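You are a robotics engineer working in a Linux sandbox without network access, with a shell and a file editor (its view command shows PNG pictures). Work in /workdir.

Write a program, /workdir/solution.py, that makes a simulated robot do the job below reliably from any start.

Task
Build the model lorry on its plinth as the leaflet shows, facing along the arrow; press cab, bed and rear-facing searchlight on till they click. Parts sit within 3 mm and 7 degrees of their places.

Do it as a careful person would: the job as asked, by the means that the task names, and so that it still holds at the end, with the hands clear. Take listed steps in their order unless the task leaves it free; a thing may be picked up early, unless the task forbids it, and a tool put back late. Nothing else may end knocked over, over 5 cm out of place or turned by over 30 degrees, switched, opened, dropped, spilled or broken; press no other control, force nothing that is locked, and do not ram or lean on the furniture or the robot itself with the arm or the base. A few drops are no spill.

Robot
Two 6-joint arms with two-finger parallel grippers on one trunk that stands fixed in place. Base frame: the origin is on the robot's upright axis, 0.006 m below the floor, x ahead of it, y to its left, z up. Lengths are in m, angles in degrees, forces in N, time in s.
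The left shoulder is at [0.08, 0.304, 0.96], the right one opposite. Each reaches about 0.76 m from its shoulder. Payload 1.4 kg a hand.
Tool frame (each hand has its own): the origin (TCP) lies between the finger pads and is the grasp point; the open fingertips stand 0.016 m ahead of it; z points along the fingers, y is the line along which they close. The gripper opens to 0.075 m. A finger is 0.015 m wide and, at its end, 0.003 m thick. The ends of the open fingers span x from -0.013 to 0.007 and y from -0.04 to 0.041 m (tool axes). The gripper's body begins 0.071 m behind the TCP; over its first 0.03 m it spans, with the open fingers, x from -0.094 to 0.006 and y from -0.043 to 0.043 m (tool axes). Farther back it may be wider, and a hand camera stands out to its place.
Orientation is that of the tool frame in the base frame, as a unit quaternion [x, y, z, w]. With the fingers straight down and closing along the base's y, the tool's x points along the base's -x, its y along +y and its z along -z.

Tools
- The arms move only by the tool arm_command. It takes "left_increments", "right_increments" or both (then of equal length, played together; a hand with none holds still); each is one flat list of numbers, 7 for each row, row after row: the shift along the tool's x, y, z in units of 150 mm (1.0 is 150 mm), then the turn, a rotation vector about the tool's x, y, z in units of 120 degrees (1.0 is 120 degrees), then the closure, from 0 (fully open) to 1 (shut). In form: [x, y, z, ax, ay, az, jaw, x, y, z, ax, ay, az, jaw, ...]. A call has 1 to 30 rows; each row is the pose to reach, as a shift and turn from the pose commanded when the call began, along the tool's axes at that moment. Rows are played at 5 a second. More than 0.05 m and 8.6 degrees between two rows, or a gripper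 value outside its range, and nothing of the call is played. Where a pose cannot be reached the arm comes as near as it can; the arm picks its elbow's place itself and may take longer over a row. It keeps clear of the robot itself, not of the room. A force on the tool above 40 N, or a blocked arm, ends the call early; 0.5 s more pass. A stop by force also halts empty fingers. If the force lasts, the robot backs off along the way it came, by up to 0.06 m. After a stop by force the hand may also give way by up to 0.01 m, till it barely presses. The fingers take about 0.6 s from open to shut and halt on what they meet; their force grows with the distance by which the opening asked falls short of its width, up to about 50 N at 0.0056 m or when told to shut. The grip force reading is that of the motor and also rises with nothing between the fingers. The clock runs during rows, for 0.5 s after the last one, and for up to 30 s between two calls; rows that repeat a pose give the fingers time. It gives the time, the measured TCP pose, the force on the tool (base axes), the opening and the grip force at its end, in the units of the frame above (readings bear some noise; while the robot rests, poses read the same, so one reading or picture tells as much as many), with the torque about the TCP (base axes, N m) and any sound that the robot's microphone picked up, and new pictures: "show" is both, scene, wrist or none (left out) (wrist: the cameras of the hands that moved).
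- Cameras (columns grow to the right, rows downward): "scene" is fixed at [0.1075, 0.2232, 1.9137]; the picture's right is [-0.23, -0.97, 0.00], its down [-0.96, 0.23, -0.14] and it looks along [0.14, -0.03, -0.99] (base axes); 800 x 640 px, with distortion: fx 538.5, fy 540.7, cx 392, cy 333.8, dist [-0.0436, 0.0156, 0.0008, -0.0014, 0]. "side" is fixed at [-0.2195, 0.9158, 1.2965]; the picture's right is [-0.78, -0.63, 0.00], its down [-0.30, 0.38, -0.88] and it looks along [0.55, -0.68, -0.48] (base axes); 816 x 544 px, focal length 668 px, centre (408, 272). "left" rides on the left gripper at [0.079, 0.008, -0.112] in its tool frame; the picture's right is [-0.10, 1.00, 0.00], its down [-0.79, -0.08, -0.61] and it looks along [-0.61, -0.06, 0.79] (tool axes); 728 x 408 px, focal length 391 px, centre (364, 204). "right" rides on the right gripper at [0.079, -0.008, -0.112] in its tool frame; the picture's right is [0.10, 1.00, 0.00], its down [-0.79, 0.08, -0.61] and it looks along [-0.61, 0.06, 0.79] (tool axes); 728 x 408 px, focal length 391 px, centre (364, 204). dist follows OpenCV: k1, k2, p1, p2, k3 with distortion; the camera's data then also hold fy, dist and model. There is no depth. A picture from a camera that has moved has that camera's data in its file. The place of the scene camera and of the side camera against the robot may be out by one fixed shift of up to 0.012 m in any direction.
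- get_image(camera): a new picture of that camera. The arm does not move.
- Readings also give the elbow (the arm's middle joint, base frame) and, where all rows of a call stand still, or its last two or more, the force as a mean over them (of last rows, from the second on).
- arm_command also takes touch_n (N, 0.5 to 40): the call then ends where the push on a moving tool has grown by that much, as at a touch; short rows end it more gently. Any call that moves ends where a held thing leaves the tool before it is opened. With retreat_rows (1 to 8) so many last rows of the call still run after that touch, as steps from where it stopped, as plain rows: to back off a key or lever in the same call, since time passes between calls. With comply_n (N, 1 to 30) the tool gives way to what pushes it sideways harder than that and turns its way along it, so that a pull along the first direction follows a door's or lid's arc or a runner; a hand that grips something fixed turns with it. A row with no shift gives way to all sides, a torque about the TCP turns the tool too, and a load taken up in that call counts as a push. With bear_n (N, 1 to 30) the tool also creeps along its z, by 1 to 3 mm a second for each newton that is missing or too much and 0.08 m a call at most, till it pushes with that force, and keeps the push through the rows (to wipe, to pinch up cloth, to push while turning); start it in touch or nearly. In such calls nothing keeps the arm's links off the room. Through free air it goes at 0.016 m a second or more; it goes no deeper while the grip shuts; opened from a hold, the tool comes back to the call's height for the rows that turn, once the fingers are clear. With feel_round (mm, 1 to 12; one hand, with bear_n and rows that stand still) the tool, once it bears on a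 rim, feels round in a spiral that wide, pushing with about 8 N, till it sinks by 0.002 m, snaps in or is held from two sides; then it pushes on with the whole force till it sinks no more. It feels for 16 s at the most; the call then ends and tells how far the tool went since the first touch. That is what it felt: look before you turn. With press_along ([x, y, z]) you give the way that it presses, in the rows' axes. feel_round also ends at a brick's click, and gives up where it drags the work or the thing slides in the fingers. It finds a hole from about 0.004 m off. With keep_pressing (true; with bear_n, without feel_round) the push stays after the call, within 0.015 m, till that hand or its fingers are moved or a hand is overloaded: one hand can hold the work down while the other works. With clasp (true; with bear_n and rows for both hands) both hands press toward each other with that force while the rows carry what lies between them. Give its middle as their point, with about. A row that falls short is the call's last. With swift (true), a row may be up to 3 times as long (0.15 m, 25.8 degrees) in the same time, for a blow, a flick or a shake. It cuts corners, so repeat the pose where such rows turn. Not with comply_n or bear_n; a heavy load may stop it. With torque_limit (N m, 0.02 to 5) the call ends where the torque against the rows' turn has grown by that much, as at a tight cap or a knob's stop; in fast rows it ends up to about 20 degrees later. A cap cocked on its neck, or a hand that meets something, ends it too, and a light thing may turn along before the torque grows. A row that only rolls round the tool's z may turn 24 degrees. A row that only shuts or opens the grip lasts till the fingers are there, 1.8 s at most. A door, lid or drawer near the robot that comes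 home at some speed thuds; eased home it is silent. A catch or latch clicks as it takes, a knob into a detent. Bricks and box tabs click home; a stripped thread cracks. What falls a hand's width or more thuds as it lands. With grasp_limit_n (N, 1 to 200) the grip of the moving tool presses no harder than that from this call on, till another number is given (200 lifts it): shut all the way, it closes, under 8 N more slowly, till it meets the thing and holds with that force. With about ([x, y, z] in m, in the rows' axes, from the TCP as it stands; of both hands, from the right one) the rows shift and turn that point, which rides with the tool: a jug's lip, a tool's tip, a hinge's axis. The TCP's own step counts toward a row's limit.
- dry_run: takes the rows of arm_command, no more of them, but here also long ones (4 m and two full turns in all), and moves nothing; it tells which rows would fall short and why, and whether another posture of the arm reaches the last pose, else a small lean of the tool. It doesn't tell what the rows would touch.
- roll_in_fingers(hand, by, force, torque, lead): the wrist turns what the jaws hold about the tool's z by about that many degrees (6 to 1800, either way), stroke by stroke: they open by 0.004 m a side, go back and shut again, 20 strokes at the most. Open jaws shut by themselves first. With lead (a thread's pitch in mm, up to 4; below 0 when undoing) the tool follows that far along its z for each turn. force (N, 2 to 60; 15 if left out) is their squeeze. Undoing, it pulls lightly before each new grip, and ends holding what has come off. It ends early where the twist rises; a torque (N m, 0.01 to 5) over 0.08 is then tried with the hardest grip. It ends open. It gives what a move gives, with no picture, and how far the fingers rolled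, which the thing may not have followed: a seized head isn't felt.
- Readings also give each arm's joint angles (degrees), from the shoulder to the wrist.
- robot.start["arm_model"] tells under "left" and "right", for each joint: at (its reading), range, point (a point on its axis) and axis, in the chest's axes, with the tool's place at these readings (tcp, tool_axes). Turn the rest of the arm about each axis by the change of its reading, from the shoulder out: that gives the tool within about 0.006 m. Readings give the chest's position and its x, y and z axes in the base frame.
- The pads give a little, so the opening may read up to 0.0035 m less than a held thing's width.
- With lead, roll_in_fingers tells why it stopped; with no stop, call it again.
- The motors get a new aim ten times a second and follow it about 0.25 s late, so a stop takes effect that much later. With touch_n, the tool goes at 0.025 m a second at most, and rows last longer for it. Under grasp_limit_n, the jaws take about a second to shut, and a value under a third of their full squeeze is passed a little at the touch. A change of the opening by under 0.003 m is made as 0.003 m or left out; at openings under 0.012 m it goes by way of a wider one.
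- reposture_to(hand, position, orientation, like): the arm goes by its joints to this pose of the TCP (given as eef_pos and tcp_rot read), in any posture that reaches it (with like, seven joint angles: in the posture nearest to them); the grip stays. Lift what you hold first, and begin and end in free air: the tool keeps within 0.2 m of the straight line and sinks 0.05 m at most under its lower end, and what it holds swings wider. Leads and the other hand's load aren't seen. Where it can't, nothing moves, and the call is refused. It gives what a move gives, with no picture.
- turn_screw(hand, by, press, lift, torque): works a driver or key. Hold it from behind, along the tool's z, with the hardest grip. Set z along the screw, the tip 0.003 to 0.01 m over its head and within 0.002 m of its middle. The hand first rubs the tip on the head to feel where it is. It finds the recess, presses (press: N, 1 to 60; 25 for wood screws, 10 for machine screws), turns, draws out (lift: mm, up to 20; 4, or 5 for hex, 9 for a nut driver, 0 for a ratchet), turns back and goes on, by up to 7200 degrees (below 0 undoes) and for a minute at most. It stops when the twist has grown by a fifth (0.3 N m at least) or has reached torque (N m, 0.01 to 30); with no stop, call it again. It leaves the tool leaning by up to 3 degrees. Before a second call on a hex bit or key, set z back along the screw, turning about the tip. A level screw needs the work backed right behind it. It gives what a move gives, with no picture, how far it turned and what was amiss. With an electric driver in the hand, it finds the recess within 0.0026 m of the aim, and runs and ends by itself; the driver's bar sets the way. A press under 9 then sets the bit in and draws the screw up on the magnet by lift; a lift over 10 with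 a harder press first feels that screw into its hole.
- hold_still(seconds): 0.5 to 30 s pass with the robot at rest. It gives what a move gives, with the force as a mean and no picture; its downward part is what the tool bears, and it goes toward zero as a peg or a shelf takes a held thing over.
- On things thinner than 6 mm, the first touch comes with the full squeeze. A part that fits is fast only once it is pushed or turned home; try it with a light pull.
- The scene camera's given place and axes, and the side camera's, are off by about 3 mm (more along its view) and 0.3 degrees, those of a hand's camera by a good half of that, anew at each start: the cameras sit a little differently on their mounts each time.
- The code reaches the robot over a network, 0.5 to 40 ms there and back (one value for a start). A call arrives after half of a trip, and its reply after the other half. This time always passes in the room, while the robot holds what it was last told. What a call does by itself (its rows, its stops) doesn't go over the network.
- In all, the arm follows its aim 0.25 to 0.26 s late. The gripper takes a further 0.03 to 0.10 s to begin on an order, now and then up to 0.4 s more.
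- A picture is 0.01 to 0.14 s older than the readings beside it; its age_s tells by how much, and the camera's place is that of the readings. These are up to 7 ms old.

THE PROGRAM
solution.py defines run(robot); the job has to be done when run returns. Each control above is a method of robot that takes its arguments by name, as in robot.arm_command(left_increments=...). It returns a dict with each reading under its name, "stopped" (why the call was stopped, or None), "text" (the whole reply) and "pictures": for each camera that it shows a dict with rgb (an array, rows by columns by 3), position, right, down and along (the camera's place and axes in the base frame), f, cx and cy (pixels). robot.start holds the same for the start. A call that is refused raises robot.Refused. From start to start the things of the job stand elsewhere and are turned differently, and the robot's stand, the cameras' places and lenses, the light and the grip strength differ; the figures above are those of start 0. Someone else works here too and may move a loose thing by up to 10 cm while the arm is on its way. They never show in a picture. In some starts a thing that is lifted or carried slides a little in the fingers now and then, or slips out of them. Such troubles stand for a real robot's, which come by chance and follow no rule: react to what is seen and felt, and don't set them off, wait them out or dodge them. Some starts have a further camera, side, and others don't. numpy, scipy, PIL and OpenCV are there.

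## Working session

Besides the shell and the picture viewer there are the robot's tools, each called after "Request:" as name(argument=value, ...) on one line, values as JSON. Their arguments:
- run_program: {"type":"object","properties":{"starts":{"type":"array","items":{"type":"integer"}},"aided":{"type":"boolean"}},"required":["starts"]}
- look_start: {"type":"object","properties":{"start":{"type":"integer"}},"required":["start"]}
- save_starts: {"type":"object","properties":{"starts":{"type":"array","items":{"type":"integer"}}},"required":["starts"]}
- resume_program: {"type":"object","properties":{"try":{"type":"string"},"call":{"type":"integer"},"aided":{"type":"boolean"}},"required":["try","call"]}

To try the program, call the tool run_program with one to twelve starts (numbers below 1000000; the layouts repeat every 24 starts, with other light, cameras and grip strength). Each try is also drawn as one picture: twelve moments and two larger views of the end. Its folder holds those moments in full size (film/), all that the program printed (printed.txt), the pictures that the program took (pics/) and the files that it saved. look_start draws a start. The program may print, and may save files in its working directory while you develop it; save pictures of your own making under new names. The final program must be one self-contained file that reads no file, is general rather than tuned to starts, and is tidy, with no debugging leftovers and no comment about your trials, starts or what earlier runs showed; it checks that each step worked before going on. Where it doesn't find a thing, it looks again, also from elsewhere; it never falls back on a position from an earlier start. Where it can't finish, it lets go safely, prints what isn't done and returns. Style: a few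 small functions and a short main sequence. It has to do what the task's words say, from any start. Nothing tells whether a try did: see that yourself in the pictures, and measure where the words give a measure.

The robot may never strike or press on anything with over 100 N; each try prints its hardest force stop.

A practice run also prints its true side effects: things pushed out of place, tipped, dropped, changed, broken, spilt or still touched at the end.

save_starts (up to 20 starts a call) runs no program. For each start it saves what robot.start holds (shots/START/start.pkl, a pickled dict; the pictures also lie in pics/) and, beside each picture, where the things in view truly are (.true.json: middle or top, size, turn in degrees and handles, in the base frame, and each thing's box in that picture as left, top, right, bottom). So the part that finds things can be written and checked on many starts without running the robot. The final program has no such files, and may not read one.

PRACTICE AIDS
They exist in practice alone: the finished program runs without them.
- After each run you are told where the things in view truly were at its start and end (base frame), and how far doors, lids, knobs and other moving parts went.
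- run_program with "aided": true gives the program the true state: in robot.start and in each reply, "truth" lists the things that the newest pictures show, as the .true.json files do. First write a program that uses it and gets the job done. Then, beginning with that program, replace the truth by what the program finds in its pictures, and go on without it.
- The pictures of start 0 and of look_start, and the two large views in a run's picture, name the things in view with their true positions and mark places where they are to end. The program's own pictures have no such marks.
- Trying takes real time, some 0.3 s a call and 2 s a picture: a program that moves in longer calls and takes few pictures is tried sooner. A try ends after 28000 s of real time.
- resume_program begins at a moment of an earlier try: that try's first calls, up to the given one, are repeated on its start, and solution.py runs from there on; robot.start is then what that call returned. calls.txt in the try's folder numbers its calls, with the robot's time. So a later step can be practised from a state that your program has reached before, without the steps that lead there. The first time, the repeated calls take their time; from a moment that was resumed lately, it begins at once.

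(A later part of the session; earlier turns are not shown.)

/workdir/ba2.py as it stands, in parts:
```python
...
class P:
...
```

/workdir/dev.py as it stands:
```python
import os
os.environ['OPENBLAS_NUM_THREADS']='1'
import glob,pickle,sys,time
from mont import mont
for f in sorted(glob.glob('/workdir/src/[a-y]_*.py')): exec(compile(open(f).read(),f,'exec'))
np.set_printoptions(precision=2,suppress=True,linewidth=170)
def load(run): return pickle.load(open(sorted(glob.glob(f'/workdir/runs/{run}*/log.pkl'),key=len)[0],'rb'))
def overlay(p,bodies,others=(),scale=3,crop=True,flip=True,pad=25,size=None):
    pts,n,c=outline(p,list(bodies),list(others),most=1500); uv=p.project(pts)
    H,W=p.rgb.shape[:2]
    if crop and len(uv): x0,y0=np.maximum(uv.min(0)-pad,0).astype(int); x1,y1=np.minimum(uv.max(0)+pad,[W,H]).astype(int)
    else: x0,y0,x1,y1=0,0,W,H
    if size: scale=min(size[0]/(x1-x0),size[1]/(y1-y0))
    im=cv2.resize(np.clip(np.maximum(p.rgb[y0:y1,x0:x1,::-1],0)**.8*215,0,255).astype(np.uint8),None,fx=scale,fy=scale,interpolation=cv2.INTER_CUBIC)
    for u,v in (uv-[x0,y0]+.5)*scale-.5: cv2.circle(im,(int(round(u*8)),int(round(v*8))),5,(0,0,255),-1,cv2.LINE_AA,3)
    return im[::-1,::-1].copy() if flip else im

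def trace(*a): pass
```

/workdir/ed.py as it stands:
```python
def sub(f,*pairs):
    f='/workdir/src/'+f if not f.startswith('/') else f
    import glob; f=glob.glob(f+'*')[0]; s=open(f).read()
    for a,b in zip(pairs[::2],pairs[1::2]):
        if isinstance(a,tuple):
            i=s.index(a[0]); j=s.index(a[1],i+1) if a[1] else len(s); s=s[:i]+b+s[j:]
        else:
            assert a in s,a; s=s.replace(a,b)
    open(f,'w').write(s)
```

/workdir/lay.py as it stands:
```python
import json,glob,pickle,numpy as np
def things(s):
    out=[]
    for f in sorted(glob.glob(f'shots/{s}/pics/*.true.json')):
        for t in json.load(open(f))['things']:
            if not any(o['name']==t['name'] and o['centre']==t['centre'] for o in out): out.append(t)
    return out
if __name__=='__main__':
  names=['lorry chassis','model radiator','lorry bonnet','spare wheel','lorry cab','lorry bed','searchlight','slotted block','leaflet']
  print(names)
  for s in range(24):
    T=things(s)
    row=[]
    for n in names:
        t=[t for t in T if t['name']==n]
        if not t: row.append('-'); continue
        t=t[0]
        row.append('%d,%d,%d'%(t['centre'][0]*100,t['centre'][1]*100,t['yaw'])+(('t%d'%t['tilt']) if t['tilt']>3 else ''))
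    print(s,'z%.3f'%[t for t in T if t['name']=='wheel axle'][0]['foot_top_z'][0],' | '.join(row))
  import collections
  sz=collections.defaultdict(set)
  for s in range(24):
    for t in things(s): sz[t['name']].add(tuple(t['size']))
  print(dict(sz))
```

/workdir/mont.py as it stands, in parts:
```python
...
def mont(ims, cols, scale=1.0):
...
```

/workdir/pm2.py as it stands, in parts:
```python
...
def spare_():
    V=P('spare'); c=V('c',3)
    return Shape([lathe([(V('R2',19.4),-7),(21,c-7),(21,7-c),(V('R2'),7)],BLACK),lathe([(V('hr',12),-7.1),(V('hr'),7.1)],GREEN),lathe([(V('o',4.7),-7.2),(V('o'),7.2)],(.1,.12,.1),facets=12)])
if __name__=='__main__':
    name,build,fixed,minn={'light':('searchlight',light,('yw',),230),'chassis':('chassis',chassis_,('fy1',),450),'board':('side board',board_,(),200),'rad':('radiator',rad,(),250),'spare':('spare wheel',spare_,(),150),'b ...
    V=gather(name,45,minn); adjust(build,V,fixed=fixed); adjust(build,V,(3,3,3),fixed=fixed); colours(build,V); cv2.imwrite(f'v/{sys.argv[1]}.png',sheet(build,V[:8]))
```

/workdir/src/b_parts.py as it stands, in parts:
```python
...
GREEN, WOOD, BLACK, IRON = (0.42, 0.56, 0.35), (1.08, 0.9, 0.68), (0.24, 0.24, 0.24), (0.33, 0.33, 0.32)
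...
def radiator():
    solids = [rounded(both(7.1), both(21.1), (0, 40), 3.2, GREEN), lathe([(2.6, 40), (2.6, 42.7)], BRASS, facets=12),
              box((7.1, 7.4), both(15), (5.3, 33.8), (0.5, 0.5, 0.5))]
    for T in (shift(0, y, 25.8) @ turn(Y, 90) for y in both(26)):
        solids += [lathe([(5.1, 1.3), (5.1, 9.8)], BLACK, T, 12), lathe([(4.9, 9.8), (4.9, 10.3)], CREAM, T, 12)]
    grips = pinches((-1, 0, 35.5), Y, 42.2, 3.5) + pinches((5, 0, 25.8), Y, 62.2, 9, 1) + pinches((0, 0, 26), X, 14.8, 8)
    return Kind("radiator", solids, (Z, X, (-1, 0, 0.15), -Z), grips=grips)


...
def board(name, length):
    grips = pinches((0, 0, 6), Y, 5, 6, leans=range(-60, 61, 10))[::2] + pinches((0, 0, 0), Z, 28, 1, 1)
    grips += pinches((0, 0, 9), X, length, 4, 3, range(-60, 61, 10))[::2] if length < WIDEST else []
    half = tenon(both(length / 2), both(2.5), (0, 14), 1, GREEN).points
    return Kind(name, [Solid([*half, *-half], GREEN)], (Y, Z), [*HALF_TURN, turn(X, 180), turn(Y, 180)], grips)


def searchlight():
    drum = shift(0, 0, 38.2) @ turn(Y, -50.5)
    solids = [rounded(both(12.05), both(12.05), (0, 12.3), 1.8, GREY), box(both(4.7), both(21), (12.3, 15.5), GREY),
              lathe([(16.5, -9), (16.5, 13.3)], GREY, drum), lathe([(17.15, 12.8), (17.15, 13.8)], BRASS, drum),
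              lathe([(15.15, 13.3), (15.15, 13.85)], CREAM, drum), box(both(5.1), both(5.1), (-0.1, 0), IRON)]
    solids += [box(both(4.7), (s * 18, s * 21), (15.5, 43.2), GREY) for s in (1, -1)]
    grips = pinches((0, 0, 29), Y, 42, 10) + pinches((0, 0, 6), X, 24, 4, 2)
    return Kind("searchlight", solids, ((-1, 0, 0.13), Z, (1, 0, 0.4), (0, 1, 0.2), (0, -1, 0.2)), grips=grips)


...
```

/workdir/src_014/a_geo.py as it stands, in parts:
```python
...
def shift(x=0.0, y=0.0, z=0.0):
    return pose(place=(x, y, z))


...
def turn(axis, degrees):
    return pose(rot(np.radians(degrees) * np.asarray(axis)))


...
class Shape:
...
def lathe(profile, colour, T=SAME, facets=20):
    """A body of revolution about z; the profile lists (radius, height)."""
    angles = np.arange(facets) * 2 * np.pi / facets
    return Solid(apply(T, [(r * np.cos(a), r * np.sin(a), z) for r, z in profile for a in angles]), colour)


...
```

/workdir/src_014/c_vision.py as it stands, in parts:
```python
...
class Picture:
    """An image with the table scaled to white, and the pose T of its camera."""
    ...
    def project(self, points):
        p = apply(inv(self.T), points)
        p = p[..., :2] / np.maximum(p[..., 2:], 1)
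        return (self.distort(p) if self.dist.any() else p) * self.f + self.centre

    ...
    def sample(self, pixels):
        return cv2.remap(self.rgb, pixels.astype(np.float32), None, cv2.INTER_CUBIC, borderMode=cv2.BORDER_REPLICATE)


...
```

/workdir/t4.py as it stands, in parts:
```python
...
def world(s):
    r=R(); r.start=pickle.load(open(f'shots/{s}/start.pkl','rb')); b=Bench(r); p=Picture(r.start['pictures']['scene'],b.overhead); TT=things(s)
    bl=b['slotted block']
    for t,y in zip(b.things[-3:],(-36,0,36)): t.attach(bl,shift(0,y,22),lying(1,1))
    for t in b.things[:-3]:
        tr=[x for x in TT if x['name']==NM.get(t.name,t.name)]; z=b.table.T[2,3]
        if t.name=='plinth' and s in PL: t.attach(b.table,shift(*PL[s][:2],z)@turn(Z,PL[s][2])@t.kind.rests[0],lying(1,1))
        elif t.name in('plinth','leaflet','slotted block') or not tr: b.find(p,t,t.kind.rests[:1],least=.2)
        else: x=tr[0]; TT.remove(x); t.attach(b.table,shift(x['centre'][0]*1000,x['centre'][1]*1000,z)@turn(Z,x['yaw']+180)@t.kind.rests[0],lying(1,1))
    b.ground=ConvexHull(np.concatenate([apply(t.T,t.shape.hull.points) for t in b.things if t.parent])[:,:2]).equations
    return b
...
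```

View /workdir/v/a.png

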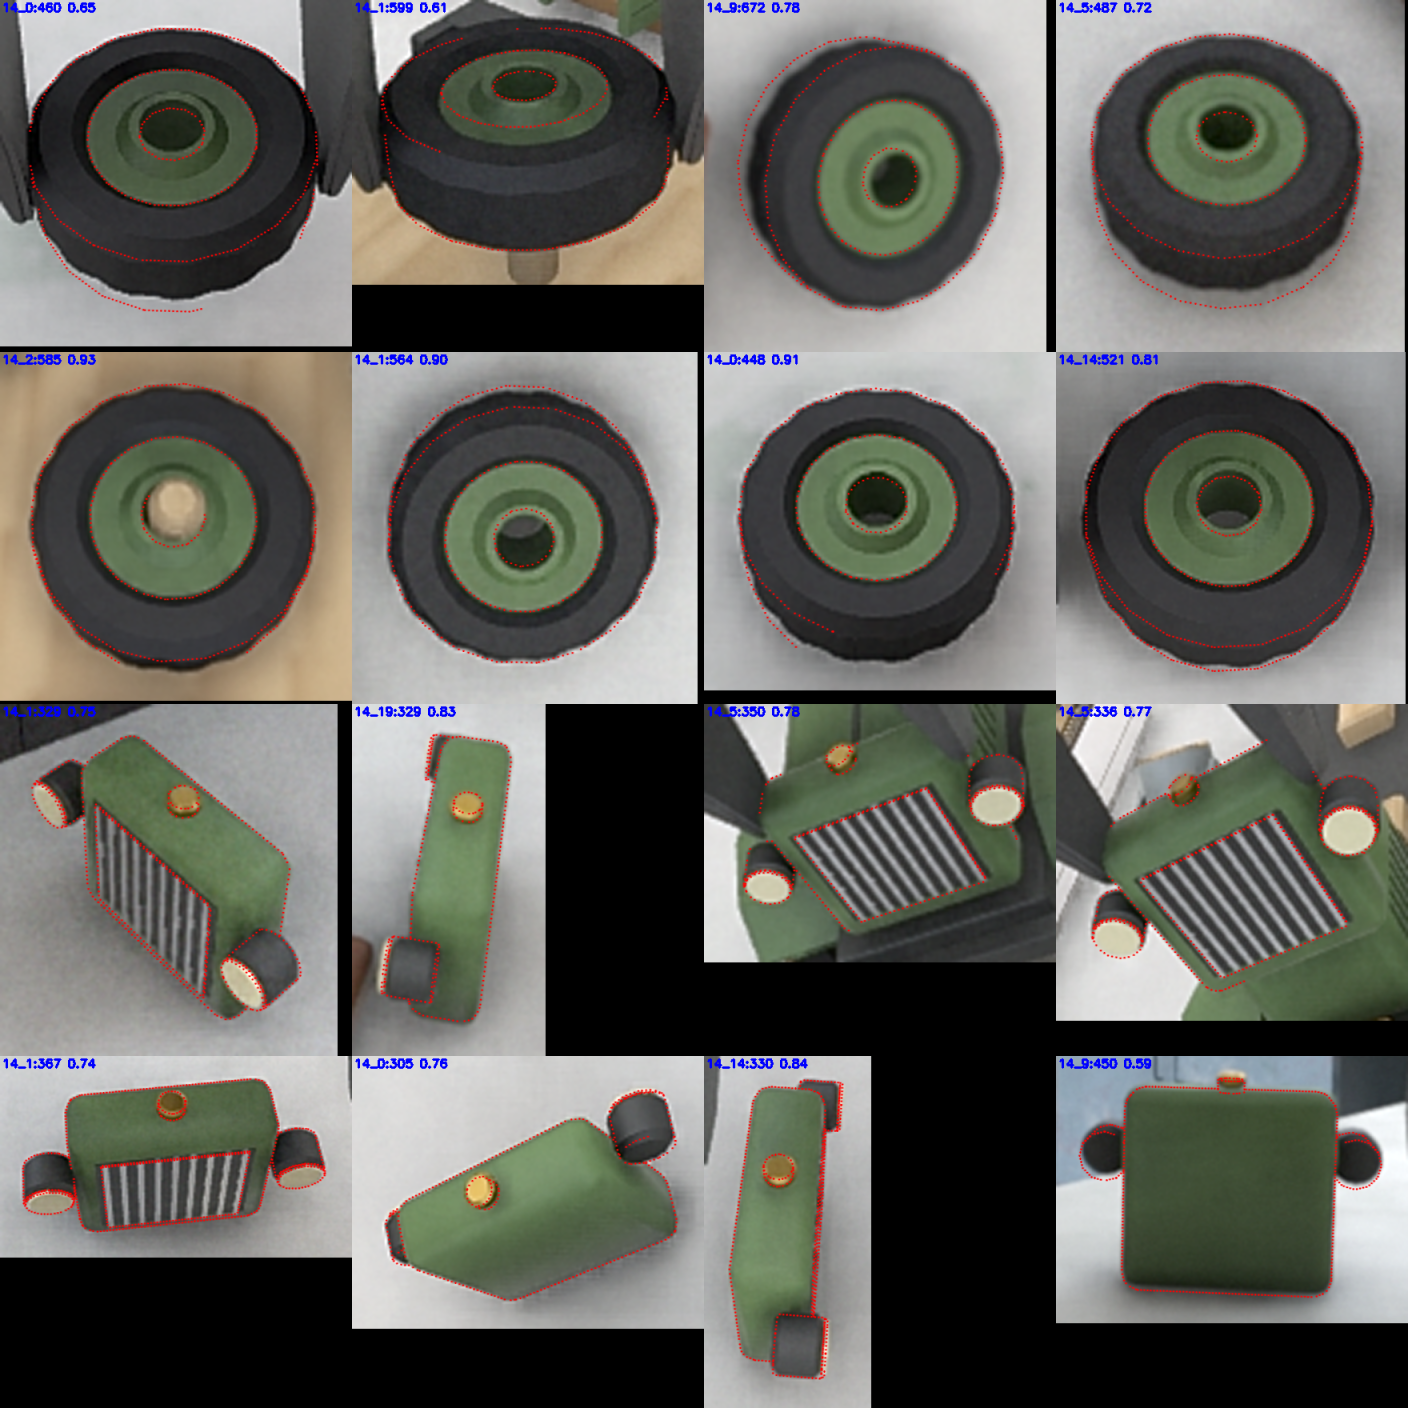

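```bash
cd /workdir && python3 - <<'E'
from ed import sub
sub('/workdir/pm2.py',("    V=P('spare'); c=","if __name__"),"""    V=P('spare2'); c=V('c',4.5); h=V('h',5.6); R=V('R',20.8)
    return Shape([lathe([(19.5,-h),(R,-c),(R,c),(19.5,h)],BLACK),lathe([(V('hr',12),-h-.1),(V('hr'),h+.1)],GREEN),lathe([(5.8,-V('oh',7)),(5.8,V('oh'))],GREEN,facets=12),lathe([(V('o',4.7),-V('oh')-.1),(V('o'),V('oh')+.1)],(.1,.14,.08),facets=12)])
def axle_():
    V=P('axle'); S=[lathe([(V('r',6),-V('c0',27)),(V('r'),V('c0'))],IRON,turn(X,90))]
    for s in (1,-1):
        T=turn(X,90*s); a,b,c,R=V('t0',35),49,V('tc',2.6),V('R',21)
        S+=[lathe([(V('cr',9.5),V('c0')),(V('cr'),a)],IRON,T),lathe([(V('R2',18.5),a),(R,a+c),(R,b-c),(V('R2'),b)],BLACK,T)]
    return Shape(S)
""","'bed':('bed'","'axle':('axle',axle_,(),300),'bed':('bed'")
sub('b_',"(0, 14), 1, GREEN","(0, 14), 1.5, GREEN","lathe([(16.5, -9), (16.5, 13.3)]","lathe([(16.6, -8.7), (16.6, 13.3)]","shift(0, 0, 38.2)","shift(0, 0, 38.3)",
"(0, 40), 3.2, GREEN), lathe([(2.6, 40), (2.6, 42.7)]","(0, 40.3), 3.3, GREEN), lathe([(2.6, 40.3), (2.6, 42.8)]")
E
( (python3 pm2.py spare; python3 pm2.py axle) > o1 2>&1 & python3 t4.py $(seq 0 23) > o2 2>&1; wait); cat o1 o2
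```

```text
rms 0.375 score 0.918; rms 0.537 score 0.919; rms 0.329 score 0.945; rms 0.306 score 0.947; rms 0.294 score 0.949; 
c=4.18 h=4.89 R=20.04 hr=11.66 oh=6.77 o=4.39
rms 0.276 score 0.928; rms 0.279 score 0.949; rms 0.276 score 0.949; 
c=4.19 h=4.82 R=19.94 hr=11.62 oh=6.70 o=4.37
[0.24 0.24 0.24] 50220 [array([0.18, 0.19, 0.19]), array([0.2, 0.2, 0.2])]
[0.42 0.56 0.35] 19090 [array([0.37, 0.47, 0.32]), array([0.47, 0.61, 0.4 ])]
[0.1  0.14 0.08] 3186 [array([0.1 , 0.14, 0.08]), array([0.39, 0.51, 0.34])]
rms 0.449 score 0.863; rms 0.388 score 0.876; rms 0.322 score 0.874; rms 0.317 score 0.874; rms 0.315 score 0.874; 
r=5.88 c0=27.08 t0=35.28 tc=2.55 R=20.93 cr=9.42 R2=18.58
rms 0.314 score 0.864; rms 0.313 score 0.874; rms 0.314 score 0.874; 
r=5.88 c0=27.09 t0=35.30 tc=2.53 R=20.93 cr=9.42 R2=18.59
[0.33 0.33 0.32] 13808 [array([0.23, 0.23, 0.23]), array([0.19, 0.19, 0.18])]
[0.24 0.24 0.24] 51744 [array([0.2 , 0.2 , 0.21]), array([0.23, 0.23, 0.23])]
0 4s axl l3/2 axl l3/2 axl l4/2 cha l4/2 bon rl12/2 rad l11/39 cab r8/59 bed l4/2 spa l6/2 sid l19/9 sid r9/29 tai r14/52 sea r9/49
1 6s axl l5/14 axl l4/14 axl l3/1 cha l5/11 bon l4/9 rad ll14/1 cab r12/49 bed r4/9 spa l9/20 sid r5/1 sid r4/1 tai r8/1 sea r8/39
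2 3s axl l10/32 axl l5/23 axl l4/11 cha l5/19 bon r8/41 rad rl16/9 cab rr18/61 bed r5/11 spa l12/30 sid r9/31 sid r6/11 tai r11/11 sea r8/51
3 5s axl l4/11 axl l5/11 axl l5/21 cha l3/1 bon l3/1 rad l9/40 cab r11/70 bed rl11/10 spa l6/1 sid FAILinf,3 sid FAIL14,2 tai rl35/11 sea rl17/10
4 4s axl r4/10 axl l15/42 axl l7/30 cha FAIL2,3 bon rl19/30 rad r13/50 cab rr16/60 bed r6/20 spa r13/31 sid r7/20 sid r5/10 tai r8/10 sea r8/50
5 1s axl l10/53 axl l12/31 axl l5/30 cha r7/40 bon r5/20 rad r7/30 cab r8/60 bed r3/10 spa r5/0 sid r5/10 sid r4/0 tai r6/0 sea r9/50
6 3s axl l4/14 axl l4/10 axl l4/0 cha l5/10 bon r6/30 rad rl15/0 cab r8/60 bed r8/30 spa r6/0 sid r15/10 sid FAILinf,2 tai rr32/10 sea r10/40
7 3s axl r7/24 axl l8/43 axl l6/32 cha FAIL2,6 bon r19/52 rad FAIL3,inf cab rr16/59 bed r9/29 spa r10/21 sid r16/59 sid r8/19 tai r10/32 sea r10/39
8 2s axl l5/23 axl l5/21 axl l6/31 cha l4/10 bon l3/11 rad rl16/1 cab r9/40 bed r6/11 spa r5/1 sid r5/10 sid r4/1 tai r5/1 sea r12/80
9 2s axl l7/33 axl r4/14 axl l8/21 cha l7/11 bon l4/21 rad l8/2 cab r8/59 bed rr14/19 spa l19/42 sid r8/29 sid r6/9 tai r12/21 sea rr18/49
10 4s axl l3/0 axl l3/0 axl l3/0 cha l4/10 bon l3/10 rad l9/40 cab rr16/60 bed l5/0 spa l5/0 sid l17/40 sid rl30/0 tai l25/50 sea r10/70
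11 2s axl l4/13 axl l4/9 axl l4/1 cha l4/1 bon r7/31 rad rl15/1 cab r8/61 bed r3/11 spa l7/1 sid r5/11 sid r4/1 tai r5/1 sea FAILinf,2
12 4s axl l6/28 axl l5/22 axl l4/10 cha r4/20 bon FAILinf,3 rad r9/40 cab rr15/60 bed r4/10 spa l14/30 sid r7/10 sid r9/0 tai r15/0 sea r8/50
13 4s axl l6/22 axl l5/14 axl l3/0 cha l4/10 bon l3/10 rad rl18/10 cab rr28/60 bed l6/20 spa l9/20 sid r9/30 sid r6/10 tai r8/20 sea r10/70
14 4s axl l4/10 axl l3/0 axl l3/0 cha l3/0 bon rl13/10 rad rl15/0 cab r9/60 bed l4/10 spa l9/20 sid r12/50 sid r9/40 tai r12/40 sea rl17/0
15 5s axl r3/1 axl l6/32 axl l4/11 cha r7/40 bon r3/1 rad r5/10 cab rr17/60 bed r4/10 spa r5/1 sid r4/1 sid r4/1 tai r5/1 sea FAILinf,2
16 2s axl l6/28 axl l5/22 axl l5/10 cha l5/20 bon r6/30 rad r10/40 cab r7/60 bed r4/10 spa r6/0 sid r6/10 sid r5/0 tai r10/30 sea rr19/50
17 4s axl l4/21 axl l7/31 axl l5/31 cha l4/10 bon r8/40 rad rl16/1 cab r7/60 bed r5/11 spa r5/1 sid r6/20 sid r5/10 tai r6/1 sea rr18/50
18 2s axl l6/32 axl l5/23 axl l5/20 cha l8/21 bon l5/11 rad rl18/11 cab r8/59 bed r4/9 spa FAILinf,3 sid r7/19 sid r5/1 tai r9/1 sea rr18/49
19 1s axl r8/41 axl r4/12 axl l9/38 cha r10/49 bon r5/22 rad r8/29 cab r9/59 bed r3/9 spa r5/2 sid r5/2 sid r5/2 tai r7/2 sea r11/39
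20 2s axl l6/29 axl r5/11 axl l3/1 cha ll14/20 bon r4/11 rad r6/20 cab r10/50 bed r3/1 spa r5/1 sid r5/1 sid r5/1 tai r8/1 sea rr19/40
21 4s axl l6/33 axl l8/23 axl l5/21 cha l7/30 bon l4/21 rad l6/10 cab rr16/60 bed r7/30 spa r8/10 sid r9/20 sid r10/20 tai r19/31 sea r8/50
22 2s axl l9/44 axl l8/41 axl l7/30 cha r10/50 bon l6/30 rad rl19/20 cab r10/60 bed r7/20 spa r7/0 sid r10/40 sid r6/20 tai r8/20 sea r13/40
23 1s axl l6/29 axl l5/23 axl l4/11 cha l6/20 bon r5/21 rad r8/30 cab r7/60 bed r3/10 spa r5/1 sid r6/10 sid r8/1 tai r15/1 sea r8/40
```

```bash
cd /workdir && python3 - <<'E'
from ed import sub
sub('b_',("    solids = [lathe([(19.4, -7)","    twins = [turn(Z, a) @ turn(X, b)"),'''    solids = [lathe([(20.2, -5), (20.8, -4.4), (20.8, 4.4), (20.2, 5)], BLACK), lathe([(12.1, -5.1), (12.1, 5.1)], GREEN),
              lathe([(6, -6.9), (6, 6.9)], GREEN, facets=12), lathe([(4.6, -7), (4.6, 7)], (0.1, 0.14, 0.08), facets=12)]
''',"lathe([(9.5, 27), (9.5, 35)], IRON, T), lathe([(12, 34.9), (12, 35)], GREEN, T)","lathe([(9.4, 27), (9.4, 35.2)], BLACK, T)","(18.5, 35), (21, 37.6)","(18.5, 35.2), (21, 37.7)",
"lathe([(6, -27), (6, 27)], IRON","lathe([(5.9, -27), (5.9, 27)], BLACK")
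E
grep -n "9.4, 27" -A1 src/b_parts.py; cat > lv.py <<'E'
from t4 import *
ims=[]
for s in map(int,sys.argv[1:]):
    b=world(s); p=Picture(b.robot.start['pictures']['scene'],b.overhead)
    xs,ys=np.arange(900,50,-1.9),np.arange(850,-850,-1.9); G_=np.stack([*np.meshgrid(ys,xs)[::-1],np.full((len(xs),len(ys)),745.)],-1)
    im=np.clip(p.sample(p.project(G_))[...,::-1]*215,0,255).astype(np.uint8).copy(); px=lambda x,y:(int((850-y)/1.9),int((900-x)/1.9))
    for a in b.arms:
        for r in (200,500,600): cv2.circle(im,px(*a.base[:2]),int(r/1.9),(255,100,0),1)
    cv2.putText(im,str(s),(2,20),0,.7,(0,0,255),2); ims.append(im)
cv2.imwrite('v/a.png',mont(ims,2))
E
python3 lv.py 3 4 6 7 11 12 15 18
```

```text
58:        solids += [lathe([(9.4, 27), (9.4, 35.2)], BLACK, T),
59-                   lathe([(18.5, 35.2), (21, 37.7), (21, 46.4), (18.5, 49)], BLACK, T)]
```

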